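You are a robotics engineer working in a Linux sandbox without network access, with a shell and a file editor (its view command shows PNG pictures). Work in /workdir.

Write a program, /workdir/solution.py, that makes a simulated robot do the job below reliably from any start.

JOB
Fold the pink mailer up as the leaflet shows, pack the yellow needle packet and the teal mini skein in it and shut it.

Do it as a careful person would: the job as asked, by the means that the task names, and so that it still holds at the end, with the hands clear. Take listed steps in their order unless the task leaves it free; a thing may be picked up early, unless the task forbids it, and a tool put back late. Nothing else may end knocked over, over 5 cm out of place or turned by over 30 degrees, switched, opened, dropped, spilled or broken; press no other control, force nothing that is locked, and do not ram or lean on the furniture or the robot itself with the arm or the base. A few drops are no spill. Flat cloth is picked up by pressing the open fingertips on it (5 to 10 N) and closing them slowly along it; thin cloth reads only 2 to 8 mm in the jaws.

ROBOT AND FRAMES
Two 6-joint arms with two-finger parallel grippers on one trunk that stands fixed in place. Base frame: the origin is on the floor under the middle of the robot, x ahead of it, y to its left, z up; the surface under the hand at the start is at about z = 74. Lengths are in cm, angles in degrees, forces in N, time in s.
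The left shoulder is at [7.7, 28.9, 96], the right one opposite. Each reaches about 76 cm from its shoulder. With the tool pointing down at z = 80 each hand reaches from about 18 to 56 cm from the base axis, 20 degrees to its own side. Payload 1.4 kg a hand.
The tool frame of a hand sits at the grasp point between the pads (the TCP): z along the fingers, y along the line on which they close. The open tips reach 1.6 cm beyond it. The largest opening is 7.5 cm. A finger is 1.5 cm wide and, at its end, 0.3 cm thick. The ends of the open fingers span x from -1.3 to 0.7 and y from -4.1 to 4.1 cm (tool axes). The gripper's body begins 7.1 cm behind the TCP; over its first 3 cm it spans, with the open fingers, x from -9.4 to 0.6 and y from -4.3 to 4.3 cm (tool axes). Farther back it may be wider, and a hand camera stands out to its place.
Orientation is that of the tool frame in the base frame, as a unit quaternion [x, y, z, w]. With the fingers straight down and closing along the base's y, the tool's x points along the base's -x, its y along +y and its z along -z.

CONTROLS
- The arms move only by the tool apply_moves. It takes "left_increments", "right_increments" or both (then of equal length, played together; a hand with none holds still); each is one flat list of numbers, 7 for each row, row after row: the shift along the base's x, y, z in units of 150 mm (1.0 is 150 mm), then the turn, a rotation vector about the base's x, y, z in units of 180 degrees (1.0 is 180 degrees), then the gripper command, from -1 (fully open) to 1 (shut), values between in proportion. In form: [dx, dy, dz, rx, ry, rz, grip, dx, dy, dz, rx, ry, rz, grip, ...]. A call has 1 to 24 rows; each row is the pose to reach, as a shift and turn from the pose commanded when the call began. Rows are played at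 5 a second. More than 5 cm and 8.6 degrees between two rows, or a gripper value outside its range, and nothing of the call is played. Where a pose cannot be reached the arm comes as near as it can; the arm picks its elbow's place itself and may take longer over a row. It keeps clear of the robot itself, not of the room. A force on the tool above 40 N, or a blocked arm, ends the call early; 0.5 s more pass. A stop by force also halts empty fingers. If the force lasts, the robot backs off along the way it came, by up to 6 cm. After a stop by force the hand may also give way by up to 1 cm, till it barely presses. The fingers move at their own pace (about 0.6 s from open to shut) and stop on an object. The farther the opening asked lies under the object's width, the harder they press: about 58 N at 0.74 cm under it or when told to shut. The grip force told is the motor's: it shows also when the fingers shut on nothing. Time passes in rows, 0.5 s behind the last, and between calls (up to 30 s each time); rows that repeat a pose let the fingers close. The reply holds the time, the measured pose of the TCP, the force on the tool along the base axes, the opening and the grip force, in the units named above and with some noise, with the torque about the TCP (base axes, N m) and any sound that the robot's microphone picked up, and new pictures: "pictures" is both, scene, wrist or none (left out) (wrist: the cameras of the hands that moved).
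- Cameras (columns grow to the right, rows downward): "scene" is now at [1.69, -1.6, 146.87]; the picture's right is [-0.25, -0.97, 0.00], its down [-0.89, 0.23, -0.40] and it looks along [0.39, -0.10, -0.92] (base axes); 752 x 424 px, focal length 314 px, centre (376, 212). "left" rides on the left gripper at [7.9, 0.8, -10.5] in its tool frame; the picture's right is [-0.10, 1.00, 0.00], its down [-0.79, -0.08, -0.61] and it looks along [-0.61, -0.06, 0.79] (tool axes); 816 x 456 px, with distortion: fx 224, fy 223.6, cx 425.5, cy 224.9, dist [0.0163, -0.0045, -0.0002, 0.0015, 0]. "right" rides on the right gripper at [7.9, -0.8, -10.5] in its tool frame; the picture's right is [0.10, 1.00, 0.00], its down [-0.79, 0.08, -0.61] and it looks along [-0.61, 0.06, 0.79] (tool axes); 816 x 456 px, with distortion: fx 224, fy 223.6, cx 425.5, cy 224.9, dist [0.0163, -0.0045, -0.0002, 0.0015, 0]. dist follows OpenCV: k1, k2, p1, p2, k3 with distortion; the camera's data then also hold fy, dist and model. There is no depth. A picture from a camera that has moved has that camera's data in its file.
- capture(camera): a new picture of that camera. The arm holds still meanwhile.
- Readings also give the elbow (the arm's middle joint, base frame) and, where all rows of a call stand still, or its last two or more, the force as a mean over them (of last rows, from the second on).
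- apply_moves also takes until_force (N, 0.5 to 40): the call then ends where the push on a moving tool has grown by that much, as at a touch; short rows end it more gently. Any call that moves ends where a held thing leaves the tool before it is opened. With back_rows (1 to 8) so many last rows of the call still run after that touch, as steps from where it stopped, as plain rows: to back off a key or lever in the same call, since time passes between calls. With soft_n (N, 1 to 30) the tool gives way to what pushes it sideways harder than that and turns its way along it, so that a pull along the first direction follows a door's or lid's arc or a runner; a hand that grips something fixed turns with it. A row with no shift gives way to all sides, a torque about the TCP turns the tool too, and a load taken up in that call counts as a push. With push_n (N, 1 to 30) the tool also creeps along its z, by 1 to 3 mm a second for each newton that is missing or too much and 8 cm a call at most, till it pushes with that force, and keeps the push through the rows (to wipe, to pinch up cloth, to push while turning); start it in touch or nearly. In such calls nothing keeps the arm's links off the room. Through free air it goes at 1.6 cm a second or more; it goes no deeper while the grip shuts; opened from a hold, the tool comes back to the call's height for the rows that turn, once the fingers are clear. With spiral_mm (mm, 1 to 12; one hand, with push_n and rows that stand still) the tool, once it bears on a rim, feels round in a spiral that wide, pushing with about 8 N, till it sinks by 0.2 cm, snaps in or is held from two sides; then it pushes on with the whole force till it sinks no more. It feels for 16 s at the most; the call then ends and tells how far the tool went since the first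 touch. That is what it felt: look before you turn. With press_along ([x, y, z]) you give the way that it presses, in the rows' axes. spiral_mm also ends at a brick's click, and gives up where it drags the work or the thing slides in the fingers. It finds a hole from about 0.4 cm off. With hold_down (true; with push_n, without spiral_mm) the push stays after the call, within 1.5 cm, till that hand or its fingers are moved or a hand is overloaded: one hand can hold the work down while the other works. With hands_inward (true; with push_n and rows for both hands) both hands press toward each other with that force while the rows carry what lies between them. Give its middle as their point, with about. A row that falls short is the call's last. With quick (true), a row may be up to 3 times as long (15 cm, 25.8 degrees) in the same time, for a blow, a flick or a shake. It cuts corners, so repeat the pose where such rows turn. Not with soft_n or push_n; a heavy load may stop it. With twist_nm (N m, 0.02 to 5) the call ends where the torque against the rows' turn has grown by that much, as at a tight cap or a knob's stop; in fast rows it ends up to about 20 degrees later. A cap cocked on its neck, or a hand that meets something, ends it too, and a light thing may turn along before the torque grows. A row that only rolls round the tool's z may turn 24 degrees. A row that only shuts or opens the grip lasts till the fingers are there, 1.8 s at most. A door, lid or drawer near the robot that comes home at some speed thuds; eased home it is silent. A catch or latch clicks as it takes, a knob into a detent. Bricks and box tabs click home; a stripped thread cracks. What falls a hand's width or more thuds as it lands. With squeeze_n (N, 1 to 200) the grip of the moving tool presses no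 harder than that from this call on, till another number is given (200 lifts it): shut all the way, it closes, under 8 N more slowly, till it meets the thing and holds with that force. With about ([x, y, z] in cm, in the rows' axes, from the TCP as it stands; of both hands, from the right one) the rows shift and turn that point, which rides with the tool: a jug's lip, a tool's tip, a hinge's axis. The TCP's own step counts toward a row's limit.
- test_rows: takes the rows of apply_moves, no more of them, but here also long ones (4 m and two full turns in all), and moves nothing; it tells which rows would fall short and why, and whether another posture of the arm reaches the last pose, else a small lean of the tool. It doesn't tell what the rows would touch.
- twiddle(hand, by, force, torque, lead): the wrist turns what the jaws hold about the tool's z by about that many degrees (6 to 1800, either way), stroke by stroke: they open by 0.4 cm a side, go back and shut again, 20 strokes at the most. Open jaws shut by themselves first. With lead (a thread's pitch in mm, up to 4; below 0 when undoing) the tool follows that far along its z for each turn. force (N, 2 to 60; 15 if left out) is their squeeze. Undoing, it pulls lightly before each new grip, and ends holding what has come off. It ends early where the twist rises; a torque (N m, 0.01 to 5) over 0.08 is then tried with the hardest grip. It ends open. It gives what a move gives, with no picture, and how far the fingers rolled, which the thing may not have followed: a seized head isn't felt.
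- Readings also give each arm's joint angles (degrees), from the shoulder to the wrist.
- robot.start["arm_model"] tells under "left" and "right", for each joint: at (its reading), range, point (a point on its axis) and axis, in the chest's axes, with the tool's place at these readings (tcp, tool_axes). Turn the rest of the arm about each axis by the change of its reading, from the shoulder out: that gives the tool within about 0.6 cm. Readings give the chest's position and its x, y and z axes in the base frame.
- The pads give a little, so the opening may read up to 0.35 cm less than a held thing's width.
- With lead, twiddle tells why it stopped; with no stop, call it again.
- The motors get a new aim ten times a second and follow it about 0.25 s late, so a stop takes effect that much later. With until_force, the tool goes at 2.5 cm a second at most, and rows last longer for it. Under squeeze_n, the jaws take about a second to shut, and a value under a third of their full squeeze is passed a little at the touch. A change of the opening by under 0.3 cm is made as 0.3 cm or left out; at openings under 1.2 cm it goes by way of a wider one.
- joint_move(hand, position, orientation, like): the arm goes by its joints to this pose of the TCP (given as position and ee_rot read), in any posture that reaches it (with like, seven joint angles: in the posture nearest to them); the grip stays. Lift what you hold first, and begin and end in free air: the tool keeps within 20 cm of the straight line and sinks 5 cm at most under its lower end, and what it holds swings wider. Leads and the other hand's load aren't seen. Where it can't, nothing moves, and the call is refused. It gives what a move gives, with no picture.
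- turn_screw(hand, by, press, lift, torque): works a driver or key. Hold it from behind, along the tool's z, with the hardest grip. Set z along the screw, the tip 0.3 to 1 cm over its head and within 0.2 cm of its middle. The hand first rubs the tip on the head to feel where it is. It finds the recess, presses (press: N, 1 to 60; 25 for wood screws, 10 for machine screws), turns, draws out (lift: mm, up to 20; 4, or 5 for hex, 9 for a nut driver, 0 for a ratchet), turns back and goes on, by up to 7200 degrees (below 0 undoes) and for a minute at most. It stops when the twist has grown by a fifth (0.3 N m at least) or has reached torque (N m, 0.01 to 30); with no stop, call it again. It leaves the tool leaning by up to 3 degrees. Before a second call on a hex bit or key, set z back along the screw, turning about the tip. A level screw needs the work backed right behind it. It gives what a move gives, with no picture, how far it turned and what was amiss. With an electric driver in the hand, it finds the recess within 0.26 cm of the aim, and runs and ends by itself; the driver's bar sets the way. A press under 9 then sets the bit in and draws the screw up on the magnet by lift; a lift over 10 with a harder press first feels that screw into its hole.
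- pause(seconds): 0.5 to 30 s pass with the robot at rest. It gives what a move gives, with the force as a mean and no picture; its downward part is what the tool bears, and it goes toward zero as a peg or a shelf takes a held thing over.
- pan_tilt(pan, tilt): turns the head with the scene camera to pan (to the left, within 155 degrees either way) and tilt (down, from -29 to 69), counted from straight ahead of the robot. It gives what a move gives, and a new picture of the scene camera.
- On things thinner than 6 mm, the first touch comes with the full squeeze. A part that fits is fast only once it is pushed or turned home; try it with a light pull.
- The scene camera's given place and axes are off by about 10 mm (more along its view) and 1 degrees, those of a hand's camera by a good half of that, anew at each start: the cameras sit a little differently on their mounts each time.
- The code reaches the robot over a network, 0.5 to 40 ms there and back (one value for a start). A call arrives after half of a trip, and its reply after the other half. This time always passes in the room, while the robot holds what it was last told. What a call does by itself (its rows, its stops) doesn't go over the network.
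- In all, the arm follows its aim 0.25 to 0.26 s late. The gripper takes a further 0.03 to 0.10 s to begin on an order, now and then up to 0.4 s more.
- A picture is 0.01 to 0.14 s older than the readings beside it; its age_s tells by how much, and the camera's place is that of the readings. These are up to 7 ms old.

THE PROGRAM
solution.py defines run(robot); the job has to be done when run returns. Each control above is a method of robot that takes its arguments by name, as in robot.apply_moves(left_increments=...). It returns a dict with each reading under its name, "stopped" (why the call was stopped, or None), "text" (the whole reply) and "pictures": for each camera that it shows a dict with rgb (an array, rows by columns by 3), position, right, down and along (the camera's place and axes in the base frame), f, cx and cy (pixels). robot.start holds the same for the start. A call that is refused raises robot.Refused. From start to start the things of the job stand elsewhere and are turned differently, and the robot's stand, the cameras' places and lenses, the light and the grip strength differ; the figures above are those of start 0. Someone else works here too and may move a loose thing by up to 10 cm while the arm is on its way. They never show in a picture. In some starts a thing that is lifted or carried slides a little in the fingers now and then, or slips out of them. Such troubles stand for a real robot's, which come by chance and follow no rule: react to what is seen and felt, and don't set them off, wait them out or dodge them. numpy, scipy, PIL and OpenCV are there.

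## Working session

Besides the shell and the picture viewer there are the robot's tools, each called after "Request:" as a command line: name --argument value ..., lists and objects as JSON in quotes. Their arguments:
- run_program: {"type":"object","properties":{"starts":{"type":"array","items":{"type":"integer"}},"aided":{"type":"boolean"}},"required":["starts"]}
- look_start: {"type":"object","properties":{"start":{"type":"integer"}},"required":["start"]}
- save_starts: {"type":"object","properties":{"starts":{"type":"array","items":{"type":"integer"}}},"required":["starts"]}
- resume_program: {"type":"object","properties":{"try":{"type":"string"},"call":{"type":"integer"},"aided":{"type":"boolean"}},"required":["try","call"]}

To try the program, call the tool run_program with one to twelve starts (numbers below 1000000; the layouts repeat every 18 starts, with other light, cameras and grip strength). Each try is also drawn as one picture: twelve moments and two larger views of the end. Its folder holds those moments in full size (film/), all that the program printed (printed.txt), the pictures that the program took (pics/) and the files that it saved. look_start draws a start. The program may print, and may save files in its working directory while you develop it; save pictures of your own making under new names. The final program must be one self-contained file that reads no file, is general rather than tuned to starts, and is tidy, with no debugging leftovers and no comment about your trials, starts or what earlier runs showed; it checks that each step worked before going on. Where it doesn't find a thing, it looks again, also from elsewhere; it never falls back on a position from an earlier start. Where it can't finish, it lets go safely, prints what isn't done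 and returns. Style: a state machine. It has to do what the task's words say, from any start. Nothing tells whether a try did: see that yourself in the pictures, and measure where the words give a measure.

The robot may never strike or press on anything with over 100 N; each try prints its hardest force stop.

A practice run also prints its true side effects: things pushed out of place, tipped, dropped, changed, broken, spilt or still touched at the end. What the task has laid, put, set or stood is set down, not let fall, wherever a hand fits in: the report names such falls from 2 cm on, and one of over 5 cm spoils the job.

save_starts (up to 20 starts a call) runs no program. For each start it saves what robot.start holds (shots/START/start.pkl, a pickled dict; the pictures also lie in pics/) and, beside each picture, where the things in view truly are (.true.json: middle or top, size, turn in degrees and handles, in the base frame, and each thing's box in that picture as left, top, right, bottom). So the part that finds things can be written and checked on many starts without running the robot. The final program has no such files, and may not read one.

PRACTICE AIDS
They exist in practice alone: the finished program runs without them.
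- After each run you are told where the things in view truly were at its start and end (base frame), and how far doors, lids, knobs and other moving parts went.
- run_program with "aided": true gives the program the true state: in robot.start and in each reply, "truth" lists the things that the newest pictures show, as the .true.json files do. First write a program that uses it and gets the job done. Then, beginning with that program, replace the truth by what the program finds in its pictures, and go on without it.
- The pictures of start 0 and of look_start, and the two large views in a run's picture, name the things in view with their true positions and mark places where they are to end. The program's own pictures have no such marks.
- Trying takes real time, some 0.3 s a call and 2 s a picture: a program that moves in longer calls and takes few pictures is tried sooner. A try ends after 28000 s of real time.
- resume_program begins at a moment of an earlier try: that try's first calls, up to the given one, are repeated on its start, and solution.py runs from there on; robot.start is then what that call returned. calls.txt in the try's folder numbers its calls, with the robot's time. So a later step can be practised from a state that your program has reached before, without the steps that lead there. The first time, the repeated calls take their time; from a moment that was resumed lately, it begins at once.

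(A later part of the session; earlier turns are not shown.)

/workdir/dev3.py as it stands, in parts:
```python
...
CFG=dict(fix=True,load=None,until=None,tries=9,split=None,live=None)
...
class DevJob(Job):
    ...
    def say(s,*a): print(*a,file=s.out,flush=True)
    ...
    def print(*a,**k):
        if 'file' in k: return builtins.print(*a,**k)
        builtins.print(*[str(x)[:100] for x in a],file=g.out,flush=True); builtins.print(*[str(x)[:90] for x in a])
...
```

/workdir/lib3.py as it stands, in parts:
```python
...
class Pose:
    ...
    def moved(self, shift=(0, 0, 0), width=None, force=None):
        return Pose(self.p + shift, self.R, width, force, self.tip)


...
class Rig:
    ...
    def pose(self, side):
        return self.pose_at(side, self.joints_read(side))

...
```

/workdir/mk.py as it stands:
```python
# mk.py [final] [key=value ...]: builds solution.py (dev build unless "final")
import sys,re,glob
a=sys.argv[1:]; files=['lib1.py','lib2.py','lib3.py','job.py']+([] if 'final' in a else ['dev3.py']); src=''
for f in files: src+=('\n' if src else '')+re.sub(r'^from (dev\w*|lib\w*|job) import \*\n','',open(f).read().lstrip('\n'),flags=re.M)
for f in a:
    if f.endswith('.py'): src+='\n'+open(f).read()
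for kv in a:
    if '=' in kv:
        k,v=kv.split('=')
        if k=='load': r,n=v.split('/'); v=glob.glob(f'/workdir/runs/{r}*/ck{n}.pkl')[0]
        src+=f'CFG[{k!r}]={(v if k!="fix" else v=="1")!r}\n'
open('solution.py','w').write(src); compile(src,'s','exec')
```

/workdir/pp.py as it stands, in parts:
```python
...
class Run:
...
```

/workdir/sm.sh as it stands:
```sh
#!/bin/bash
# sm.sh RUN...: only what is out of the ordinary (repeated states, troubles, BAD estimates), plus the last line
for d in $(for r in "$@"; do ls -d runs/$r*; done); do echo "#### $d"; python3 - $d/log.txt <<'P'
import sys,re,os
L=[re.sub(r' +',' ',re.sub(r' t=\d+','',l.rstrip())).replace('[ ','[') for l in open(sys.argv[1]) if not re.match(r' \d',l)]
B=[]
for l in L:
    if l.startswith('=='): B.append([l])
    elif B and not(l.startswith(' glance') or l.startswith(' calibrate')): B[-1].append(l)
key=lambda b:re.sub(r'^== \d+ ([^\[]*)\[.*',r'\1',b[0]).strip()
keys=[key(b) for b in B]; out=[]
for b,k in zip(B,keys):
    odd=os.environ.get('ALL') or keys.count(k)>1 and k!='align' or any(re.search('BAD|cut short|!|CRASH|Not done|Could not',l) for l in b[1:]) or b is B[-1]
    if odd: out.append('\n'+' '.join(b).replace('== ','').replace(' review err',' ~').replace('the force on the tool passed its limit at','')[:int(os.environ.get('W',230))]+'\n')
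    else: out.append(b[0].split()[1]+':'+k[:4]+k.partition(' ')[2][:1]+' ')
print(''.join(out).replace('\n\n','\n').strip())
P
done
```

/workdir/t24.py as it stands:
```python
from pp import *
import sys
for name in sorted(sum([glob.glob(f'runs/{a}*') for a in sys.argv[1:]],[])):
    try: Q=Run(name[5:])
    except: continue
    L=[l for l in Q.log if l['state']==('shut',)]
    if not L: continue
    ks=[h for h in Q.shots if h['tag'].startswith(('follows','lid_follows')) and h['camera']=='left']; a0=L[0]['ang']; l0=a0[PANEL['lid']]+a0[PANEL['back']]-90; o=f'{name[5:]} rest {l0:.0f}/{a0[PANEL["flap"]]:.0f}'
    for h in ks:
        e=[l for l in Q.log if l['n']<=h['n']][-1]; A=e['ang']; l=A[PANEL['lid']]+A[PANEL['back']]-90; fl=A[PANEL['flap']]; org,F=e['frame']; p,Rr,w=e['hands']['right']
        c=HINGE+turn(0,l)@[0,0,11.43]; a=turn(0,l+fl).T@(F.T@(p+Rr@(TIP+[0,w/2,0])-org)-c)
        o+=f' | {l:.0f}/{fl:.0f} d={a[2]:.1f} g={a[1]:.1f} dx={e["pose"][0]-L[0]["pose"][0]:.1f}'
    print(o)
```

```bash
cd /workdir; W=260 ./sm.sh 140_start91 140_start94 140_start95 140_start97 140_start92; python3 t24.py 140; cat c.sh lg.sh
```

```text
#### runs/140_start91
0:expl 5:cali 49:parks 65:alig 78:lift 106:set_ 123:rais 158:foldr 183:foldl 209:squa 221:liftr 238:rollr 273:liftl 
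290 roll_side left [44.9 -0.3 -88. ] front=88 back=88 RW=16 LFE=85 LBE=82 LI=16 roll_side left was cut short: stopped in row 5 (left hand):  40 N (the readings are from  ~[0.3 0.2 -0.5] LFE=85/90 LBE=81/90 LT=88/70 LI=92/109
325 roll_side left [45. -0.5 -88. ] front=90 back=88 RW=16 LFE=90 LBE=90 LO=90 LT=70 LI=109  ~[0.3 0.2 0.1]
361:bend 385:bendr 407:bendl 430:packs 449:packp 468:shut 
end 495 [36.9 0.1 -89. ] base=0 front=89 back=91 lid=92 flap=88 RFE=90 RBE=90 RO=90 RT=90 RI=89 RW=95 LFE=90 LBE=90 LO=90 LT=90 LI=89 LW=96 cpu=27
#### runs/140_start94
0:expl 5:cali 49:parks 65:parkp 81:alig 94:lift 124:set_ 141:rais 175:foldr 201:foldl 
226 square_up [45. -0.1 -90. ] front=74 back=74 RFE=86 RBE=83 RW=43 LFE=83 LBE=82  BAD ~[-0.8 0.1 0.7] RW=42/34
238 lift_edge right [45.2 0. -90. ] front=85 back=92 lid=-1 RFE=86 RBE=83 RW=34 LFE=83 LBE=82  BAD glance err[-0.8 0.1 0.8] RW=42/34 lift_edge right was cut short: stopped in row 2 (right hand):  40 N (the readings are from  BAD ~[-0.7 0. 0.6] RW=41/34
258 roll_side right [45.2 0.6 -89. ] front=84 back=81 lid=-1 RFE=86 RBE=83 RI=15 RW=34 LFE=83 LBE=81 roll_side right was cut short: stopped in row 6 (right hand):  40 N (the readings are from  ~[-0.7 0.1 0.4] RT=28/22 RI=53/56 RW=41/45
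285 roll_side right [45.4 0.6 -88. ] front=84 back=68 RFE=86 RBE=83 RO=52 RT=22 RI=56 RW=45 LFE=83 LBE=81  BAD glance err[-0.6 0.2 0.6] back=80/68 RT=27/22 RI=53/56 RW=41/45 roll_side right was cut short: stopped in row 3 (right hand):  40 N (the readings are 
310 roll_side right [46.2 0.9 -86. ] front=83 back=70 RFE=86 RBE=83 RO=52 RT=23 RI=60 RW=45 LFE=83 LBE=81  BAD glance err[-0.6 0.1 1.2] back=79/70 RO=49/52 RT=33/23 RI=52/60 RW=41/45 roll_side right was cut short: stopped in row 3 (right hand):  40 N (the read
335 shift 44.0 [48. 1.2 -80. ] front=83 back=71 RFE=86 RBE=83 RO=52 RT=23 RI=63 RW=45 LFE=83 LBE=81  ~[-0.5 0.1 0.9] RT=35/23 RI=52/63
350 roll_side right [44.5 0.1 -91. ] front=85 back=71 RFE=86 RBE=83 RO=51 RT=23 RI=63 RW=45 LFE=83 LBE=81 roll_side right was cut short: stopped in row 3 (right hand):  40 N (the readings are from  ~[-0.6 0.1 0.7] RT=37/23 RI=51/64
374 roll_side right [46.2 0.1 -86. ] front=84 back=73 RFE=86 RBE=83 RO=52 RT=23 RI=64 RW=45 LFE=82 LBE=81  ~[-0.6 0.1 1.3]
418 shift 44.0 [47.9 0.5 -80. ] front=88 back=88 RW=44 LFE=82 LBE=81  ~[-0.5 0.1 1.2]
433:liftl 450:rolll 488:bend 512:bendr 534:bendl 557:packs 576:packp 595:shut 
end 624 [37. 0.4 -92. ] base=0 front=89 back=91 lid=92 flap=88 RFE=90 RBE=90 RO=90 RT=87 RI=92 RW=94 LFE=90 LBE=90 LO=90 LT=91 LI=88 LW=92 cpu=35
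#### runs/140_start95
0:expl 5:cali 49:parks 65:parkp 81:alig 94:lift 123:set_ 140:rais 174:foldr 199:foldl 223:squa 235:liftr 
253 roll_side right [43.6 -1. -90. ] front=86 back=92 flap=-1 RFE=86 RBE=83 RT=-1 RI=13 RW=16 LFE=84 LBE=83 roll_side right was cut short: stopped in row 4 (left hand):  40 N (the readings are from  ~[0.5 0.9 0.7] RT=43/50 RI=64/57
281 roll_side right [43.3 -0.6 -94. ] front=85 back=83 RFE=86 RBE=83 RO=50 RT=50 RI=57 RW=16 LFE=84 LBE=83  ~[0.6 0.9 0.3]
315:liftl 331:rolll 370:bend 394:bendr 
416 bend_wing left [35.7 -0.3 -91. ] front=90 back=89 lid=-12 flap=64 RW=94  ~[0.6 0.7 0.6]
439 bend_wing left [35.1 -0.1 -87. ] front=90 back=91 flap=63 RW=94 LW=28  ~[0.6 0.8 0.2]
463:packs 482:packp 
501 shut [36.6 -1.2 -91. ] front=90 back=89 lid=-2 flap=61 RW=94 LW=94  mid err[0.6 0.8 1.1]  misfit 0.015  mid err[0.6 0.8 0.9]  misfit 0.008  BAD mid err[0.6 0.9 0.3] flap=119/113  misfit 0.001  ~[0.2 0.6 -1. ] lid=87/92 flap=85/88 Done: the mailer is folded
end 531 [37.5 -0.9 -91. ] base=0 front=89 back=91 lid=92 flap=88 RFE=90 RBE=90 RO=90 RT=90 RI=90 RW=94 LFE=90 LBE=90 LO=90 LT=90 LI=89 LW=94 cpu=28
#### runs/140_start97
0:expl 5:cali 49:parks 65:parkp 81:alig 94:alig 107:alig 120:lift 150:set_ 167:rais 202:foldr 226:foldl 251:squa 263:liftr 
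280 roll_side right [43.9 0.2 -89. ] front=85 back=92 flap=-1 RFE=86 RBE=84 RT=-1 RI=14 RW=16 LFE=85 LBE=84 roll_side right was cut short: stopped in row 4 (left hand):  40 N (the readings are from  ~[0.6 0.2 -0.1] RT=41/48 RI=64/56
307 roll_side right [43.6 0.1 -92. ] front=84 back=82 flap=-1 RFE=86 RBE=84 RO=50 RT=48 RI=56 RW=16 LFE=85 LBE=84  ~[0.5 0.1 -0.3]
348:liftl 364:rolll 403:bend 
427 bend_wing right [35.9 0.1 -90. ] front=90 back=91 lid=-8 flap=63 RW=15  BAD ~[0.6 0.2 -0.6] RW=101/95
449 bend_wing left [35.9 0.1 -89. ] front=90 back=90 lid=-11 flap=63 RW=95  BAD glance err[0.6 0.1 -0.3] RW=101/95  BAD glance err[0.3 0.3 -0.6] RW=101/95  ~[0.6 0.1 -0.4] RW=99/95
473:packs 492:packp 
511 shut [35.6 0.1 -89. ] front=90 back=89 lid=-6 flap=61 RW=95 LW=95  mid err[0.6 0.2 -0.3]  misfit 0.026  mid err[0.6 0.3 -0.2]  misfit 0.008  BAD mid err[0.6 0.2 0.4] flap=119/111  misfit 0.002  ~[0.3 0.1 -0.9] lid=87/92 flap=85/88 Done: the mailer is folde
end 543 [36.8 0.3 -91. ] base=0 front=89 back=91 lid=92 flap=88 RFE=90 RBE=90 RO=90 RT=89 RI=91 RW=95 LFE=90 LBE=90 LO=90 LT=91 LI=89 LW=95 cpu=28
#### runs/140_start92
0:expl 5:cali 49:parks 65:parkp 81:alig 94:alig 107:alig 120:alig 133:alig 146:lift 176:set_ 193:rais 229:foldr 255:foldl 280:squa 292:liftr 309:rollr 348:liftl 365:rolll 404:bend 428:bendr 
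450 bend_wing left [36.6 0.1 -89. ] front=90 back=90 lid=-11 flap=62 RW=95  BAD ~[0.3 0. -0.4] LW=104/95
475 pack skein [36.3 0.2 -88. ] front=90 back=90 lid=-11 flap=62 RW=95 LW=95  BAD glance err[0.2 0. -0.4] LW=104/95  BAD ~[0.2 0. -0.7] LW=103/93
494 pack packet [36.4 0.2 -88. ] front=90 back=90 lid=-11 flap=62 RW=95 LW=93  BAD glance err[0.2 0. -0.7] LW=103/93 pack packet was cut short: stopped in row 14 (right hand): the held thing left the tool; the commanded pose is now the measured  BAD ~[0.2 -0. 
513 search packet [36.4 0.2 -88. ] front=90 back=90 lid=-11 flap=62 RW=95 LW=93  BAD ~[0.2 0. -0.7] LW=98/93
524 search packet [36.4 0.2 -88. ] front=90 back=90 lid=-11 flap=62 RW=95 LW=93  ~[0.2 0. -0.7] LW=96/93
535 search packet [36.4 0.2 -88. ] front=90 back=90 lid=-11 flap=62 RW=95 LW=93  ~[0.2 0.1 -0.6] packet[-0.2 0.3 1. ] p0/0
546 pack packet [36.4 0.2 -88. ] front=90 back=90 lid=-11 flap=62 RW=95 LW=93  ~[0.2 0.1 -0.6] flap=65/62 RW=98/95
564 shut [36.5 0.2 -88. ] front=90 back=90 lid=-11 flap=62 RW=95 LW=93  mid err[0.2 0.1 -0.6]  misfit 0.033  BAD mid err[0.2 0.2 -0. ] flap=111/117  misfit 0.008  mid err[0.2 0.2 0.1]  misfit 0.004  ~[0.2 0.2 0.4] lid=87/92 flap=85/88 Done: the mailer is folde
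end 594 [36.8 0.2 -90. ] base=0 front=89 back=91 lid=92 flap=88 RFE=90 RBE=90 RO=90 RT=89 RI=90 RW=95 LFE=90 LBE=90 LO=90 LT=90 LI=89 LW=93 cpu=30
140_start100 rest -4/59 | 7/102 d=4.0 g=0.4 dx=0.0 | 44/117 d=3.7 g=0.2 dx=0.1 | 72/114 d=3.8 g=-0.3 dx=0.9
140_start91 rest -8/62 | 4/104 d=4.0 g=0.5 dx=0.0 | 43/118 d=3.7 g=0.2 dx=0.2 | 72/115 d=3.6 g=-0.3 dx=1.0
140_start92 rest -11/62 | -2/104 d=4.4 g=0.4 dx=0.0 | 43/117 d=3.9 g=0.3 dx=0.0 | 72/116 d=3.8 g=-0.1 dx=0.5
140_start93 rest -6/60 | 6/102 d=4.0 g=0.4 dx=0.0 | 45/113 d=3.8 g=0.3 dx=0.1 | 72/112 d=3.7 g=-0.3 dx=1.0
140_start94 rest -4/60 | 8/100 d=4.0 g=0.4 dx=0.0 | 42/118 d=3.9 g=0.3 dx=0.1 | 72/116 d=3.7 g=-0.2 dx=0.7
140_start95 rest -2/61 | 9/103 d=4.1 g=0.3 dx=0.0 | 44/115 d=3.8 g=0.4 dx=0.0 | 71/113 d=3.8 g=-0.4 dx=0.9
140_start96 rest -9/64 | 3/104 d=3.7 g=0.4 dx=0.0 | 44/115 d=3.9 g=0.3 dx=0.0 | 71/113 d=3.9 g=-0.5 dx=1.1
140_start97 rest -7/61 | 4/104 d=4.1 g=0.3 dx=0.0 | 44/114 d=3.7 g=0.1 dx=0.1 | 72/111 d=3.7 g=-0.5 dx=1.2
140_start98 rest -5/59 | 7/104 d=3.6 g=0.3 dx=0.0 | 44/118 d=3.9 g=0.3 dx=-0.1 | 72/117 d=3.8 g=-0.2 dx=0.4
140_start99 rest -2/62 | 9/102 d=4.0 g=0.4 dx=0.0 | 45/115 d=3.7 g=0.3 dx=0.1 | 72/111 d=3.5 g=-0.6 dx=1.3
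#!/bin/bash
./lg.sh $1 $2 $3 | grep -v -e withdraw -e pinch_up -e in_step -e '^  !' | sed -E 's/ e\[/ [/; s/stopped in row ([0-9]+) \([a-z]+ hand\): the held[^|]*\|?/SLIP\1/; s/heard: //' | cut -c1-${W:-150}
#!/bin/bash
# lg.sh RUN [from to]: summary or the calls in a range
f=$(ls runs/$1*/log.txt | head -1)
if [ -z "$2" ]; then grep -v '^ [0-9]' $f | cut -c1-${W:-210}; else awk -v a=$2 -v b=$3 '/^ [0-9]/{n=$1} /^== [0-9]/{n=$2+.5} n>=a&&n<=b' $f | cut -c1-${W:-190}; fi
```

```bash
cd /workdir && for s in 91 94 95 97; do echo "### $s"; grep -n -B4 "cut short" runs/140_start$s/log.txt | grep -v "^--" | sed -E 's/ +/ /g' | cut -c1-210; done
```

```text
### 91
255- 311 bear:4 L[-9. -3.5 7.3] e[-0. -0.2 0. ] f[-1 -10 20] w0.9 tab[869 35]
256- 312 bear:4 L[-9.1 -3.6 7.2] e[-0.1 -0.3 -0.1] f[-2 -9 24] w0.9 tab[867 35]
257- 313 press_tabs:23 tab[869 35]
258- 314 bear:4 L[-8.9 -3.6 7.2] e[0.1 -0.3 -0.1] f[0 -5 7] w1.2 LI=109 stopped in row 5 (left hand): the force on the tool passed its limit a | tab[853 35]
259:roll_side left was cut short: stopped in row 5 (left hand): the force on the tool passed its limit at 40 N (the readings are from 
### 94
195- 245 pinch_up:18 R[16.2 -2.9 -0.2] e[0.4 -0.9 -0.6] f[2 -4 25] w6.7 
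196- 246 pinch_up:19 R[15.9 -2.6 0. ] e[0.1 -0.6 -0.4] f[-1 -4 28] w6.5 RT=6 RI=30 
197- 247 pinch_up:20 RI=31 
198- 248 pinch_up:22 R[16.1 -2.3 0.6] e[0.3 -0.3 -0. ] f[-1 -2 8] w5.6 [45.2 0.4 -90. ] RT=2 RI=33 stopped in row 2 (right hand): the force on the tool passed its limit 
199:lift_edge right was cut short: stopped in row 2 (right hand): the force on the tool passed its limit at 40 N (the readings are from
219- 271 scoop_side:17 R[6. -0.6 6.8] e[-0.1 -0.1 0.2] f[2 -2 7] w6.6 RFE=124 RBE=104 RO=93 RT=47 RI=49 RW=45 
220- 272 roll_side:12 R[5.6 -0.2 5.6] e[-0.5 0.3 0.5] f[1 -2 9] w5.6 RFE=113 RBE=98 RT=30 RI=85 
221- 273 roll_side:13 RFE=110 RBE=97 RT=28 RI=91 
222- 274 roll_side:14 R[5.3 0.6 4.7] e[-1.1 -0.6 1.4] f[3 -3 10] w4.0 [45.4 0.6 -88. ] RFE=97 RBE=93 RO=91 RT=21 RI=105 stopped in row 6 (right hand): the force on the tool passed its limit 
223:roll_side right was cut short: stopped in row 6 (right hand): the force on the tool passed its limit at 40 N (the readings are from
242- 296 roll_side:12 R[5.9 -0.6 5.2] e[-0.3 -0.1 0.2] f[0 -1 9] w5.6 RO=90 RT=27 RI=95 
243- 297 roll_side:13 RT=26 RI=97 
244- 298 roll_side:14 R[5.6 0.6 4. ] e[-0.8 -0.6 0.6] f[4 -14 25] w4.0 [45.7 0.8 -87. ] RBE=90 RT=21 RI=110 
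245- 299 press_tabs:15 R[7.6 -4.4 10.6] e[-0.2 -1.1 2.7] f[4 -5 9] w4.0 [46.2 1. -85. ] RI=108 stopped in row 3 (right hand): the force on the tool passed its limit | tab[424 301]
246:roll_side right was cut short: stopped in row 3 (right hand): the force on the tool passed its limit at 40 N (the readings are from
265- 321 roll_side:12 R[5.8 -0.7 5.2] e[-0.3 -0.2 0.2] f[0 -3 9] w5.7 RFE=91 RBE=93 RO=90 RT=17 RI=104 
266- 322 roll_side:13 RFE=89 RBE=89 RO=89 RT=26 RI=101 
267- 323 roll_side:14 R[5.8 0.5 3.9] e[-0.7 -0.7 0.6] f[3 -13 22] w3.9 [46.6 1. -84. ] RT=24 RI=109 
268- 324 press_tabs:15 R[7.5 -3.4 9.9] e[-0.3 -0.1 2. ] f[3 -1 5] w4.0 [48.2 1.4 -79. ] stopped in row 3 (right hand): the force on the tool passed its limit | tab[445 279]
269:roll_side right was cut short: stopped in row 3 (right hand): the force on the tool passed its limit at 40 N (the readings are from
299- 360 roll_side:12 R[5.7 -0.8 5.2] e[-0.4 -0.3 0.2] f[1 -3 8] w5.7 RFE=91 RBE=95 RO=90 RT=17 RI=102 
300- 361 roll_side:13 RFE=89 RBE=89 RO=89 RT=27 
301- 362 roll_side:14 R[5.8 0.4 3.6] e[-0.6 -0.8 0.3] f[3 -10 19] w3.9 [44.8 0.1 -90. ] RI=110 
302- 363 press_tabs:15 R[7.5 -3.6 9.3] e[-0.3 -0.3 1.4] f[3 -1 2] w4.1 [46.3 0.3 -86. ] RT=28 stopped in row 3 (right hand): the force on the tool passed its limit | tab[479 239]
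303:roll_side right was cut short: stopped in row 3 (right hand): the force on the tool passed its limit at 40 N (the readings are from
### 95
214- 267 roll_side:13 RT=84 RI=52 
215- 268 roll_side:14 R[6.2 0.6 3. ] e[-0.2 -0.6 -0.3] f[-1 -2 1] w3.7 RI=65 
216- 269 press_tabs:15 R[7.9 -4. 7.6] e[0.1 -0.7 -0.3] f[0 -2 1] w3.7 RT=86 RI=68 tab[585 89]
217- 270 press_tabs:16 R[8.7 -3.6 7.6] e[-0.3 -0.3 0. ] f[0 -2 0] w0.9 [43.8 -0.9 -89. ] RO=90 RT=69 RI=111 stopped in row 4 (left hand): the force on the tool passed its limit a | tab[868 35]
218:roll_side right was cut short: stopped in row 4 (left hand): the force on the tool passed its limit at 40 N (the readings are from 
### 97
234- 293 roll_side:13 RBE=89 RO=88 RT=82 RI=57 
235- 294 roll_side:14 R[6.3 0.6 3. ] e[-0.1 -0.6 -0.3] f[0 -3 2] w3.7 RI=69 
236- 295 press_tabs:15 R[7.9 -3.9 7.4] e[0.1 -0.6 -0.5] f[0 0 1] w3.5 RI=75 tab[612 81]
237- 296 press_tabs:16 R[8.6 -3.7 7.5] e[-0.4 -0.4 -0.1] f[2 0 0] w0.9 [44. 0.3 -88. ] RO=90 RT=69 RI=111 stopped in row 4 (left hand): the force on the tool passed its limit a | tab[867 35]
238:roll_side right was cut short: stopped in row 4 (left hand): the force on the tool passed its limit at 40 N (the readings are from 
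```

```bash
cd /workdir && W=200 ./lg.sh 140_start94 94 124 | sed -E 's/ +/ /g' ; echo; W=200 ./lg.sh 140_start94 238 275 | sed -E 's/ +/ /g'
```

```text
== 94 lift_back [ 31.4 0.6 -89. ] t=134
 95 pinch_up:11 R[7.5 18.5 2.5] e[0.2 -0.5 -0.2] f[-1 1 0] w7.5 
 glance err[-0.7 0.1 0.9] 
 98 pinch_up:13 R[7.2 18.9 0.7] e[-0.1 -0.1 -0. ] f[1 -2 1] w7.5 
 99 bear_down:4 R[7.8 18.5 -0.1] e[0.5 -0.5 -0.5] f[0 -2 26] w7.5 
 100 bear_down:4 R[7.6 18.4 -0.1] e[0.3 -0.6 -0.5] f[3 -4 25] w7.5 
 101 pinch_up:18 R[7.7 18.4 -0.1] e[0.4 -0.6 -0.5] f[1 -1 25] w6.2 
 102 pinch_up:19 R[7.4 18.8 0. ] e[0.1 -0.2 -0.4] f[0 -4 25] w5.8 RW=35 
 103 pinch_up:20 
 104 pinch_up:22 R[7.8 19.1 1.1] e[0.5 0.1 0.5] f[1 -1 2] w7.5 [31.3 0.7 -88. ] RW=17 
 105 pinch_up:23 R[7.4 19.2 4.6] e[0.1 0.2 0.2] f[0 0 -1] w7.5 [31.3 0.7 -87. ] 
 106 lift_back:15 R[17.2 18.8 3.8] e[0.2 0.1 -0.2] f[0 -1 1] w7.5 
 107 hold_base:5 L[-2.2 -0.2 1.9] e[-0.2 -0.2 -0.1] f[0 -1 0] w0.0 
 108 hold_base:7 L[-2.1 -0.1 0.8] e[-0.1 -0.1 0.1] f[-5 -5 17] w0.0 
 109 bear_down:4 L[-2.4 -0.4 0.2] e[-0.4 -0.4 -0.2] f[-4 -6 32] w0.0 
 110 bear_down:4 L[-2.3 -0.4 0.5] e[-0.3 -0.4 -0.3] f[-4 -4 26] w0.0 
 111 bear_down:4 L[-2.2 -0.4 0.7] e[-0.2 -0.4 -0.4] f[0 -1 16] w0.0 
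 112 feel_table:2 R[15.5 18.4 0.1] e[0. -0.3 -0.5] f[1 0 3] w7.5 
 113 lift_back:18 R[11.1 18.5 0.2] e[-0.1 -0.2 -0. ] f[0 2 0] w7.5 
 114 lift_back:19 R[8.3 4.8 12.1] e[0.3 -0. -0.8] f[3 3 -4] w7.5 [31.7 0.8 -85. ] back=90 lid=6 flap=-1 RW=78 
 115 lift_back:20 
 116 lift_back:21 R[18. 16. 8.8] e[0. 0.4 0.1] f[-1 -1 0] w7.5 back=44 lid=1 RW=43 
 117 withdraw:4 R[18.6 -2.2 14. ] e[-0.3 0.1 0. ] f[0 1 0] w7.5 
 118 withdraw:4 L[-1.9 -0.8 5.2] e[0.1 0.2 0.2] f[0 0 -1] w0.0 
 119 withdraw:4 L[-6.9 -0.8 11.1] e[0.1 0.2 0.1] f[1 0 1] w0.0 
 120 withdraw:4 L[-19.1 -0.7 14.1] e[-0.1 0.3 0.1] f[0 -1 0] w7.5 
 review err[-0.8 0. 0.5] RW=40/43

== 238 lift_edge right [ 45.2 0. -90. ] front=85 back=92 lid=-1 RFE=86 RBE=83 RW=34 LFE=83 LBE=82 t=522
 239 pinch_up:11 R[15.8 -2.8 2.6] e[-0. -0.8 -0.1] f[0 -1 0] w7.5 
 BAD glance err[-0.8 0.1 0.8] RW=42/34
 242 pinch_up:13 R[15.9 -2.5 0.5] e[0.1 -0.5 -0.2] f[-1 0 0] w7.5 
 243 bear_down:4 R[16.2 -2.9 -0.2] e[0.3 -0.9 -0.6] f[0 -4 26] w7.5 
 244 bear_down:4 R[16. -2.9 -0.2] e[0.1 -0.9 -0.6] f[2 -3 26] w7.5 
 245 pinch_up:18 R[16.2 -2.9 -0.2] e[0.4 -0.9 -0.6] f[2 -4 25] w6.7 
 246 pinch_up:19 R[15.9 -2.6 0. ] e[0.1 -0.6 -0.4] f[-1 -4 28] w6.5 RT=6 RI=30 
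 247 pinch_up:20 RI=31 
 248 pinch_up:22 R[16.1 -2.3 0.6] e[0.3 -0.3 -0. ] f[-1 -2 8] w5.6 [45.2 0.4 -90. ] RT=2 RI=33 stopped in row 2 (right hand): the force on the tool passed its limit 
lift_edge right was cut short: stopped in row 2 (right hand): the force on the tool passed its limit at 40 N (the readings are from
 249 back_off:5 L[-20.7 -5.4 21.6] e[0. 0.2 -0. ] f[0 1 -1] w7.5 [45.2 0.6 -89. ] back=82 RI=35 
 250 back_off:5 R[16.6 -4.5 8.8] e[-0.2 -0.1 -0.6] f[0 0 -1] w5.6 RT=0 RI=15 
 251 withdraw:4 L[-19.3 -5.1 13.9] e[-0.3 -0.4 -0.1] f[-1 0 0] w7.5 
 252 withdraw:4 R[19.2 -5.3 13.3] e[0.3 0. -0.7] f[0 -2 0] w7.3 
 253 get_in_step:5 
 254 get_in_step:5 
 BAD review err[-0.7 0. 0.6] RW=41/34
== 258 roll_side right [ 45.2 0.6 -89. ] front=84 back=81 lid=-1 RFE=86 RBE=83 RI=15 RW=34 LFE=83 LBE=81 t=564
 259 hold_base:5 L[-2.9 0.7 2.2] e[0.1 0.2 0.2] f[-1 -2 1] w0.0 
 260 hold_base:7 L[-3.1 0.4 0.7] e[-0.1 -0.1 -0. ] f[0 -1 1] w0.0 
 261 bear_down:4 L[-3.2 0.1 0.2] e[-0.2 -0.4 -0.2] f[-3 -2 20] w0.0 
 262 bear_down:4 L[-3.2 0.1 0.2] e[-0.2 -0.4 -0.4] f[-2 -1 20] w0.0 
 263 bear_down:4 L[-3.2 0. 0.3] e[-0.2 -0.5 -0.5] f[-2 -1 19] w0.0 
 264 scoop_side:10 R[23.5 -0.3 4.5] e[0.2 0.2 -0.3] f[-1 -2 0] w0.0 
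 glance err[-0.8 -0.1 0.6] 
 267 feel_table:2 R[23.6 -0.1 0. ] e[0.4 0.4 -0.8] f[1 2 3] w0.0 
 268 scoop_side:13 R[20.3 -0.8 5.1] e[-0.1 -0.3 -0.1] f[1 2 -2] w0.0 RO=12 RT=6 RI=24 
 269 scoop_side:14 R[9.7 -0.9 8.9] e[0.7 -0.4 -0.2] f[3 0 2] w7.5 back=68 RFE=89 RBE=88 RO=87 RT=-0 RI=11 RW=84 
 270 scoop_side:14 R[9. -0.9 8.7] e[0.1 -0.4 -0.4] f[1 0 1] w7.5 RBE=90 RO=90 RT=2 RI=17 RW=46 
 271 scoop_side:17 R[6. -0.6 6.8] e[-0.1 -0.1 0.2] f[2 -2 7] w6.6 RFE=124 RBE=104 RO=93 RT=47 RI=49 RW=45 
 272 roll_side:12 R[5.6 -0.2 5.6] e[-0.5 0.3 0.5] f[1 -2 9] w5.6 RFE=113 RBE=98 RT=30 RI=85 
 273 roll_side:13 RFE=110 RBE=97 RT=28 RI=91 
 274 roll_side:14 R[5.3 0.6 4.7] e[-1.1 -0.6 1.4] f[3 -3 10] w4.0 [45.4 0.6 -88. ] RFE=97 RBE=93 RO=91 RT=21 RI=105 stopped in row 6 (right hand): the force on the tool passed its limit 
roll_side right was cut short: stopped in row 6 (right hand): the force on the tool passed its limit at 40 N (the readings are from
 275 back_off:5 R[7.9 -2.3 11.1] e[0.2 -0.1 -0.4] f[0 0 -1] w5.5 RFE=86 RBE=83 RO=52 RT=22 RI=56 
```

```bash
cd /workdir && W=330 ./lg.sh 140_start95 253 272 | sed -E 's/ +/ /g' ; echo;  W=200 ./lg.sh 140_start93 205 250 | grep -A32 "roll_side right" | sed -E 's/ +/ /g'
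```

```text
== 253 roll_side right [ 43.6 -1. -90. ] front=86 back=92 flap=-1 RFE=86 RBE=83 RT=-1 RI=13 RW=16 LFE=84 LBE=83 t=562
 254 hold_base:5 L[-3. 0.4 1.9] e[-0. -0.1 -0.1] f[0 -2 0] w0.0 back=83 
 255 hold_base:7 L[-3. 0.3 0.6] e[0. -0.2 -0.1] f[-1 -1 2] w0.0 
 256 bear_down:4 L[-3.2 0.1 0.2] e[-0.2 -0.4 -0.3] f[-2 -4 20] w0.0 
 257 bear_down:4 L[-3.2 0.1 0.2] e[-0.2 -0.4 -0.4] f[-3 -2 19] w0.0 
 258 bear_down:4 L[-3.1 0.1 0.3] e[-0.1 -0.4 -0.4] f[-1 -2 15] w0.0 
 259 scoop_side:10 R[23.5 -0.4 4.4] e[0.3 0.1 -0.4] f[0 -2 1] w0.0 
 glance err[0.3 0.9 0.6] 
 262 feel_table:2 R[23.8 -0.2 0. ] e[0.5 0.3 -0.8] f[0 -1 0] w0.0 
 263 scoop_side:13 R[20.3 -0.8 5.1] e[-0.1 -0.3 0. ] f[1 2 -2] w0.0 RO=12 RT=6 RI=24 
 264 scoop_side:14 R[8.8 -1.2 8.7] e[-0.1 -0.7 -0.4] f[2 0 2] w7.5 back=82 RFE=89 RBE=89 RO=89 RI=22 
 265 scoop_side:17 R[6.2 -0.9 6.3] e[0.1 -0.4 -0.3] f[-1 -1 4] w6.6 front=85 RBE=92 RT=73 RI=35 
 266 roll_side:12 R[6.3 -0.9 4.8] e[0.2 -0.4 -0.3] f[-2 -1 4] w5.6 RBE=89 RO=88 RT=83 RI=50 
 267 roll_side:13 RT=84 RI=52 
 268 roll_side:14 R[6.2 0.6 3. ] e[-0.2 -0.6 -0.3] f[-1 -2 1] w3.7 RI=65 
 269 press_tabs:15 R[7.9 -4. 7.6] e[0.1 -0.7 -0.3] f[0 -2 1] w3.7 RT=86 RI=68 tab[585 89]
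 270 press_tabs:16 R[8.7 -3.6 7.6] e[-0.3 -0.3 0. ] f[0 -2 0] w0.9 [43.8 -0.9 -89. ] RO=90 RT=69 RI=111 stopped in row 4 (left hand): the force on the tool passed its limit a | tab[868 35]
roll_side right was cut short: stopped in row 4 (left hand): the force on the tool passed its limit at 40 N (the readings are from 
 271 back_off:5 R[8.7 -0.6 8.4] e[-0. 0.2 0. ] f[0 2 0] w2.4 [43.3 -0.6 -94. ] back=83 RFE=86 RBE=83 RO=53 RT=50 RI=58 
 272 withdraw:4 R[19. -4.3 14.1] e[0.1 0.8 0.1] f[0 -2 0] w7.5 
```

```bash
cd /workdir && for d in $(ls -d runs/1[0-4]*_start* | sort); do [ -f $d/log.txt ] || continue; l=$(grep -m1 -E "lift_back:(19|20) R" $d/log.txt | sed -E 's/ +/ /g; s/.*lift_back:[0-9]+ //; s/ w7.5//; s/ e\[[^]]*\]//'); [ -n "$l" ] && echo "${d#runs/} $l"; done | awk '{rw=16; for(i=1;i<=NF;i++) if($i ~ /^RW=/){split($i,a,"="); rw=a[2]}; print rw, $0}' | sort -n | awk '{printf "%s ", $1} END{print ""}'; for d in $(ls -d runs/1[0-4]*_start* | sort); do [ -f $d/log.txt ] || continue; l=$(grep -m1 -E "lift_back:(19|20) R" $d/log.txt | sed -E 's/ +/ /g; s/.*lift_back:[0-9]+ //; s/ w7.5//; s/ e\[[^]]*\]//'); [ -n "$l" ] && echo "${d#runs/} $l"; done | grep -E "RW=[3-9][0-9]"; grep -l "left hand): the force" runs/*/log.txt | wc -l;  grep -h "hand): the force" runs/{09,1}*/log.txt | grep -v "cut short" | awk '{print $2}' | sort | uniq -c
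```

```text
24 24 24 24 24 24 24 25 25 25 25 25 25 25 25 25 26 26 26 26 26 26 26 26 26 26 26 26 26 26 26 26 27 27 27 27 27 28 78 
140_start94 R[8.3 4.8 12.1] f[3 3 -4] [31.7 0.8 -85. ] back=90 lid=6 flap=-1 RW=78 
12
      1 bear:4
      1 fold_ears:22
      1 pinch_up:18
      2 pinch_up:22
      3 press_tabs:15
      3 press_tabs:16
      1 roll_side:14
```

```bash
cd /workdir && cat pp.py | head -40; grep -h "hand): the force" runs/140_start95/printed.txt | head -3; sed -n 268,272p runs/140_start95/calls.txt | cut -c1-250
```

```text
# helpers for offline work on a run's data.pkl
import pickle,glob,json,os
from job import *
np.set_printoptions(precision=1,suppress=True,linewidth=200)
class Run:
    def __init__(s,name):
        s.dir=glob.glob(f'runs/{name}*')[0]; s.__dict__.update(pickle.load(open(s.dir+'/data.pkl','rb'))); s.files=None
    def rgb(s,k):
        if s.files is None:
            f=s.dir+'/keys.pkl'
            if not os.path.exists(f): pickle.dump({int(cv2.imread(p)[::7,::7].sum()):p for p in glob.glob(s.dir+'/pics/*.png')},open(f,'wb'))
            s.files=pickle.load(open(f,'rb'))
        return cv2.imread(s.files[s.shots[k]['key']])[...,::-1].copy()
    def view(s,k):
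        h=s.shots[k]; return View(h['camera'],dict(h['pic'],rgb=s.rgb(k)),h['reading'],s.looks[-1]['gains'][h['camera']])
    def belief(s,look,truth=False):
        B=Belief(); B.x,B.cov=look['x'].copy(),look['cov'].copy()
        if truth: B.x=look['after'].copy(); B.x[B.ANGLES]=s.shots[look['last']-1]['tang']
        return B
def overlay(view,B,scale=1,draw=True):
    im=cv2.resize(view.rgb,None,fx=scale,fy=scale,interpolation=cv2.INTER_CUBIC); eye,axes=B.eye(view); A=B.x[B.ANGLES]
    pts,mid,out,face=rim_points(eye,A); vis=cast(eye,pts,*fold(A)).min(0)>.985; px=view.project(pts,eye,axes)
    if draw:
        for p in px[vis&view.sees(pts,eye,axes)]: cv2.circle(im,tuple(np.round(((p+.5)*scale-.5)*8).astype(int).tolist()),6,(0,255,0),-1,cv2.LINE_AA,3)
    return im,px
def crop(view,B,size=460,draw=True,pad=10):
    _,px=overlay(view,B); lo=np.maximum(px.min(0)-pad,0); hi=np.minimum(px.max(0)+pad,view.rgb.shape[1::-1]); sc=size/max(hi-lo)
    im=overlay(view,B,sc,draw)[0]; a,b=(lo*sc).astype(int),(hi*sc).astype(int); im=im[a[1]:b[1],a[0]:b[0]][:size,:size]
    out=np.zeros((size,size,3),'u1'); out[:im.shape[0],:im.shape[1]]=im; return out
def sheet(tiles,cols,path='v/a.png'):
    tiles=list(tiles)
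    while len(tiles)%cols: tiles.append(tiles[0]*0)
    cv2.imwrite(path,np.vstack([np.hstack(tiles[i:i+cols]) for i in range(0,len(tiles),cols)])[...,::-1])
roll_side right was cut short: stopped in row 4 (left hand): the force on the tool passed its limit at 40 N (the readings
268 600.8 s apply_moves
269 601.9 s apply_moves
270 603.2 s apply_moves
271 605.2 s apply_moves
272 607.1 s apply_moves
```

```bash
cd /workdir && python3 mk.py fix=0 load=140_start94/94 until=set_back split=3
```

```text
(no output)
```

Request:
resume_program --try "140_start94" --call 94 --aided true

```text
start 94: the program ran to its end; ended at 232 s after 67 calls; force stops 0; side effects: none; picture: runs/141_start94/film.png
truly, at the start (base frame, cm): pink mailer middle [29.6, 8.3, 74.1], turned -76.0 degrees; yellow needle packet middle [27.3, -31.0, 74.8], turned -89.0 degrees; pink mailer inside top [30.0, 8.4, 74.3], turned -76.0 degrees; teal mini skein middle [34.8, 32.9, 75.7], turned 11.0 degrees; pink mailer left back ear middle [35.5, 21.7, 74.1], turned to 0.0 degrees (shut 90.0, open 0.0); pink mailer left wall top middle [25.8, 23.9, 74.1], turned to 0.0 degrees (shut 90.0, open 0.0); pink mailer left outer wall middle [26.7, 20.5, 74.1], turned to -0.0 degrees (shut 90.0, open 0.0); pink mailer left inner wall middle [25.0, 27.2, 74.1], turned to 0.0 degrees (shut 90.0, open 0.0); pink mailer left lid wing middle [44.6, 22.8, 74.1], turned to 0.0 degrees (shut 90.0, open 0.0); pink mailer left front ear middle [18.2, 17.5, 74.1], turned to -0.0 degrees (shut 90.0, open 0.0); pink mailer back wall middle [38.4, 10.5, 74.1], turned to -0.0 degrees (shut 90.0, open 0.0); pink mailer right front ear middle [23.7, -5.0, 74.1], turned to -0.0 degrees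 (shut 90.0, open 0.0); pink mailer right outer wall middle [32.6, -3.8, 74.1], turned to -0.0 degrees (shut 90.0, open 0.0); pink mailer right wall top middle [33.4, -7.2, 74.1], turned to 0.0 degrees (shut 90.0, open 0.0); pink mailer right inner wall middle [34.2, -10.5, 74.1], turned to 0.0 degrees (shut 90.0, open 0.0); pink mailer lid middle [47.1, 12.6, 74.1], turned to -0.0 degrees (shut 90.0, open 0.0)
truly, at the end (base frame, cm): pink mailer middle [31.8, 0.6, 74.1], turned -86.0 degrees; yellow needle packet middle [38.2, -37.7, 74.8], turned 0.0 degrees; pink mailer inside top [32.2, 0.6, 74.3], turned -86.0 degrees; teal mini skein middle [39.1, 37.5, 75.7], turned 3.0 degrees; pink mailer left inner wall middle [30.3, 19.9, 74.2], turned to -0.0 degrees (shut 90.0, open 0.0); pink mailer left wall top middle [30.6, 16.5, 74.2], turned to -0.0 degrees (shut 90.0, open 0.0); pink mailer right inner wall middle [33.2, -18.8, 74.2], turned to 0.1 degrees (shut 90.0, open 0.0); pink mailer right wall top middle [33.0, -15.4, 74.2], turned to -0.1 degrees (shut 90.0, open 0.0); pink mailer left outer wall middle [30.9, 13.0, 74.2], turned to 0.0 degrees (shut 90.0, open 0.0); pink mailer right outer wall middle [32.7, -11.9, 74.2], turned to 0.0 degrees (shut 90.0, open 0.0); pink mailer left back ear middle [38.7, 12.7, 76.5], turned to 0.1 degrees (shut 90.0, open 0.0); pink mailer right front ear middle [23.7, -11.7, 74.2], turned to 0.0 degrees (shut 90.0, open 0.0); pink mailer left lid wing middle [44.6, 12.1, 83.5], turned to 0.1 degrees (shut 90.0, open 0.0); pink mailer right back ear middle [40.4, -10.4, 76.5], turned to 0.2 degrees (shut 90.0, open 0.0); pink mailer left front ear middle [22.0, 11.5, 74.2], turned to 0.0 degrees (shut 90.0, open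 0.0); pink mailer right lid wing middle [45.6, -8.9, 84.0], turned to 17.9 degrees (shut 90.0, open 0.0)
truly, parts that move: pink mailer left back ear turns from 90 (shut) to 0 (open) degrees: 0 at the start, 0 to 0.1 on the way, 0.1 at the end; pink mailer left wall top turns from 90 (shut) to 0 (open) degrees: 0 at the start, 0 to 0 on the way, -0 at the end; pink mailer left outer wall turns from 90 (shut) to 0 (open) degrees: -0 at the start, -0 to -0 on the way, 0 at the end; pink mailer left inner wall turns from 90 (shut) to 0 (open) degrees: 0 at the start, 0 to 0 on the way, -0 at the end; pink mailer left lid wing turns from 90 (shut) to 0 (open) degrees: 0 at the start, 0 to 0.1 on the way, 0.1 at the end; pink mailer left front ear turns from 90 (shut) to 0 (open) degrees: -0 at the start, -0 to -0 on the way, 0 at the end; pink mailer back wall turns from 90 (shut) to 0 (open) degrees: -0 at the start, -0.1 to 99.3 on the way, 50.2 at the end; pink mailer right front ear turns from 90 (shut) to 0 (open) degrees: -0 at the start, -0 to -0 on the way, 0 at the end
```

```bash
cd /workdir && grep -E "lift_back:(18|19|20)" runs/141_start94/log.txt | sed -E 's/ +/ /g; s/ w7.5//' | cut -c1-130; python3 - <<'P'
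from pp import *
Q=Run('140_start94')
for l in Q.log:
    if 112<=l['n']<=114:
        p,R,w=l['hands']['right']; print(l['n'],l['pose'],l['frame'][0], np.degrees(np.arctan2(l['frame'][1][1,0],l['frame'][1][0,0])))
print(Q.looks[3]['after'][:12], Q.looks[3]['after'][30:36])
P
```

```text
 140 lift_back:18 R[11.2 18.6 0.3] e[-0. -0.1 0.1] f[-1 1 -1] 
 141 lift_back:19 R[9.1 18.8 1.6] e[1.1 14. -11.4] f[4 2 -6] [31.7 0.5 -86. ] back=3 lid=-2 flap=-5 RW=34 
 142 lift_back:19 R[8.4 17.7 5.3] e[0.4 12.9 -7.6] f[3 3 -4] [31.9 0.6 -85. ] back=20 lid=7 flap=-1 RW=31 
 143 lift_back:19 R[8.4 15.5 8.4] e[0.4 10.7 -4.5] f[4 2 -3] back=39 RW=32 
 144 lift_back:19 R[8.5 12.3 10.7] e[0.5 7.5 -2.3] f[4 3 -2] back=58 
 145 lift_back:19 R[8.3 8.5 12.1] e[0.3 3.8 -0.9] f[3 3 -3] back=80 RW=28 
 146 lift_back:19 R[8.4 4.9 12.3] e[0.4 0.1 -0.6] f[1 6 -3] [31.8 0.6 -86. ] back=99 lid=1 flap=-3 
 147 lift_back:20 
112 [ 31.4   0.6 -87. ] [30.7  0.7 74. ] -88.07866232801979
113 [ 31.4   0.6 -87. ] [30.7  0.7 74. ] -88.07866232801979
114 [ 31.7   0.8 -85. ] [30.7  0.7 74. ] -88.07866232801979
[-0.5 -0.2  0.6  0.1  0.6 -2.5  0.3 -0.1  0.5 -2.6 -0.1  5. ] [-0.8 -0.3  0.2 -1.5 -0.6  0.2]
```

```bash
cd /workdir && cat > exp/full.py <<'E'
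_c=DevJob.call
def _call(s,control,**a):
    r=_c(s,control,**a)
    if control in('apply_moves','pause') and s.state[0]=='roll_side': s.say('     both',np.round(r['left_force']),np.round(r['right_force']),np.round(r['left_position'],2),r['stopped'] or '')
    if r.get('stopped'): raise Done
    return r
DevJob.call=_call
E
cat > exp/bias.py <<'E'
_cmd=DevJob.joints_for
def _jf(s,side,pose):
    if s.state and s.state[0]==CFG.get('bstate','shut') and side==CFG.get('bside','right') and s.biased: pose=pose.moved((float(CFG.get('dv',0)),-float(CFG.get('du',0)),float(CFG.get('dz',0))))
    return _cmd(s,side,pose)
DevJob.joints_for=_jf; DevJob.biased=True
E
python3 mk.py exp/full.py fix=0 load=140_start95/253 until=lift_edge
```

```text
(no output)
```

Request:
resume_program --try "140_start95" --call 253 --aided true

```text
start 95: the program ran to its end; ended at 640 s after 35 calls; force stops 0; side effects: none; picture: runs/142_start95/film.png
truly, at the start (base frame, cm): pink mailer middle [42.8, 6.5, 74.1], turned -79.0 degrees; yellow needle packet middle [42.2, -33.4, 74.8], turned -81.0 degrees; pink mailer inside top [43.2, 6.6, 74.3], turned -79.0 degrees; teal mini skein middle [39.0, 33.6, 75.7], turned -26.0 degrees; pink mailer right front ear middle [36.2, -6.6, 74.1], turned to -0.0 degrees (shut 90.0, open 0.0); pink mailer right wall top middle [45.8, -9.2, 74.1], turned to 0.0 degrees (shut 90.0, open 0.0); pink mailer right outer wall middle [45.2, -5.8, 74.1], turned to -0.0 degrees (shut 90.0, open 0.0); pink mailer right inner wall middle [46.5, -12.6, 74.1], turned to 0.0 degrees (shut 90.0, open 0.0); pink mailer front wall middle [34.0, 4.8, 74.1], turned to 0.0 degrees (shut 90.0, open 0.0); pink mailer right back ear middle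 [53.8, -3.3, 74.1], turned to 0.0 degrees (shut 90.0, open 0.0); pink mailer left front ear middle [31.9, 16.2, 74.1], turned to -0.0 degrees (shut 90.0, open 0.0); pink mailer back wall middle [51.7, 8.2, 74.1], turned to -0.0 degrees (shut 90.0, open 0.0); pink mailer left outer wall middle [40.5, 18.8, 74.1], turned to -0.0 degrees (shut 90.0, open 0.0); pink mailer left inner wall middle [39.2, 25.6, 74.1], turned to 0.0 degrees (shut 90.0, open 0.0); pink mailer right lid wing middle [62.5, -0.5, 74.1], turned to 0.0 degrees (shut 90.0, open 0.0); pink mailer left wall top middle [39.8, 22.2, 74.1], turned to 0.0 degrees (shut 90.0, open 0.0)
truly, at the end (base frame, cm): pink mailer middle [43.8, -0.9, 74.1], turned -89.0 degrees; yellow needle packet middle [37.3, -38.7, 74.8], turned 0.0 degrees; pink mailer inside top [44.2, -0.9, 74.3], turned -89.0 degrees; teal mini skein middle [37.9, 36.8, 75.7], turned 5.0 degrees; pink mailer left lid wing middle [50.2, 9.7, 86.2], turned to 0.0 degrees (shut 90.0, open 0.0); pink mailer right wall top middle [43.9, -10.0, 80.4], turned to 90.7 degrees (shut 90.0, open 0.0); pink mailer right lid wing middle [49.9, -11.3, 86.3], turned to 15.8 degrees (shut 90.0, open 0.0); pink mailer left front ear middle [40.3, 8.3, 77.3], turned to 84.0 degrees (shut 90.0, open 0.0); pink mailer left inner wall middle [43.6, 18.5, 74.2], turned to 0.2 degrees (shut 90.0, open 0.0); pink mailer left wall top middle [43.6, 15.0, 74.2], turned to 0.3 degrees (shut 90.0, open 0.0); pink mailer right outer wall middle [43.9, -10.3, 77.3], turned to 89.5 degrees (shut 90.0, open 0.0); pink mailer right inner wall middle [43.9, -9.6, 77.3], turned to 88.6 degrees (shut 90.0, open 0.0); pink mailer left outer wall middle [43.7, 11.6, 74.2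], turned to 0.1 degrees (shut 90.0, open 0.0); pink mailer left back ear middle [47.1, 8.4, 77.3], turned to 83.1 degrees (shut 90.0, open 0.0); pink mailer right back ear middle [47.3, -9.9, 77.3], turned to 89.5 degrees (shut 90.0, open 0.0); pink mailer lid middle [50.4, -0.9, 86.2], turned to -1.0 degrees (shut 90.0, open 0.0)
truly, parts that move: pink mailer right front ear turns from 90 (shut) to 0 (open) degrees: -0 at the start, -20.1 to 144.6 on the way, 89.5 at the end; pink mailer right wall top turns from 90 (shut) to 0 (open) degrees: 0 at the start, -1.5 to 91 on the way, 90.7 at the end; pink mailer right outer wall turns from 90 (shut) to 0 (open) degrees: -0 at the start, -0.2 to 90.1 on the way, 89.5 at the end; pink mailer right inner wall turns from 90 (shut) to 0 (open) degrees: 0 at the start, 0 to 112 on the way, 88.6 at the end; pink mailer front wall turns from 90 (shut) to 0 (open) degrees: 0 at the start, 0 to 143.5 on the way, 88 at the end; pink mailer right back ear turns from 90 (shut) to 0 (open) degrees: 0 at the start, -12.8 to 139.6 on the way, 89.5 at the end; pink mailer left front ear turns from 90 (shut) to 0 (open) degrees: -0 at the start, -20.1 to 141.9 on the way, 84 at the end; pink mailer back wall turns from 90 (shut) to 0 (open) degrees: -0 at the start, -0.1 to 142.3 on the way, 87.4 at the end
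```

```bash
cd /workdir && grep -E "both|press_tabs|roll_side|scoop" runs/142_start95/log.txt | sed -E 's/ +/ /g' | awk '/both/{printf "   %s\n",$0; next}{printf "%s", substr($0,1,100)}' | cut -c1-190 | head -22; grep -h -B1 "press_tabs:16.*force on the tool" runs/{09,1}*/log.txt | sed -E 's/ +/ /g' | cut -c1-170
```

```text
== 253 roll_side right [ 43.6 -1. -90. ] front=86 back=92 flap=-1 RFE=86 RBE=83 RT=-1 RI=13 RW=16 LF    both [-1. 1. 0.] [-1. -0. -0.] [43.9 3.1 77.1] 
    both [-3. 2. 4.] [-1. 0. -0.] [43.8 3. 75.7] 
    both [-4. 3. 20.] [-2. 0. -1.] [43.6 3.2 75.4] 
    both [-1. 2. 19.] [-1. 0. 1.] [43.6 3.2 75.4] 
    both [-2. 1. 14.] [-0. -0. 1.] [43.6 3.2 75.5] 
    both [-1. 1. 15.] [-0. 0. 0.] [43.6 3.2 75.5] 
    both [-2. 1. 15.] [-2. 1. 0.] [43.6 3.2 75.5] 
    both [-2. 1. 16.] [-0. 0. 1.] [43.6 3.2 75.5] 
    both [-2. 2. 16.] [ 2. -1. -2.] [43.6 3.2 75.5] 
    both [-1. 1. 15.] [-1. -2. 1.] [43.6 3.2 75.5] 
    both [-1. 2. 15.] [1. 0. 4.] [43.6 3.2 75.5] 
    both [-2. 2. 15.] [-0. 0. 5.] [43.6 3.2 75.5] 
    both [-2. 1. 16.] [-0. 2. 2.] [43.6 3.2 75.5] 
    both [-1. 0. 15.] [-2. 0. 1.] [43.6 3.2 75.5] 
    both [-1. 1. 15.] [-2. 1. 2.] [43.6 3.2 75.5] 
    both [-1. 1. 17.] [-0. 3. 3.] [43.7 3.2 75.4] 
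    both [-2. 0. 17.] [2. 3. 0.] [43.7 3.2 75.4] 
    both [-1. 1. 17.] [-6. -1. 13.] [43.7 3.2 75.4] 
    both [-1. 2. 18.] [-1. 2. 17.] [43.7 3.2 75.4] 
    both [-1. 1. 14.] [-7. -1. 25.] [43.7 3.2 75.4] 
    both [-1. 0. 16.] [-4. -0. 25.] [43.7 3.2 75.4] 
    both [-2. 1. 16.] [ 0. 2. 23.] [43.7 3.2 75.4] 
 275 press_tabs:15 R[7.9 -4. 7.4] e[0.1 -0.7 -0.5] f[-1 -3 4] w3.7 RI=73 tab[592 92]
 276 press_tabs:16 R[8.9 -3.7 7.5] e[-0.1 -0.4 -0.1] f[2 -2 2] w0.9 [44.1 -0.6 -88. ] RO=90 RT=68 RI=112 stopped in row 5 (left hand): the force on the tool passed its li
--
 269 press_tabs:15 R[7.9 -4. 7.6] e[0.1 -0.7 -0.3] f[0 -2 1] w3.7 RT=86 RI=68 tab[585 89]
 270 press_tabs:16 R[8.7 -3.6 7.6] e[-0.3 -0.3 0. ] f[0 -2 0] w0.9 [43.8 -0.9 -89. ] RO=90 RT=69 RI=111 stopped in row 4 (left hand): the force on the tool passed its lim
--
 295 press_tabs:15 R[7.9 -3.9 7.4] e[0.1 -0.6 -0.5] f[0 0 1] w3.5 RI=75 tab[612 81]
 296 press_tabs:16 R[8.6 -3.7 7.5] e[-0.4 -0.4 -0.1] f[2 0 0] w0.9 [44. 0.3 -88. ] RO=90 RT=69 RI=111 stopped in row 4 (left hand): the force on the tool passed its limit
```

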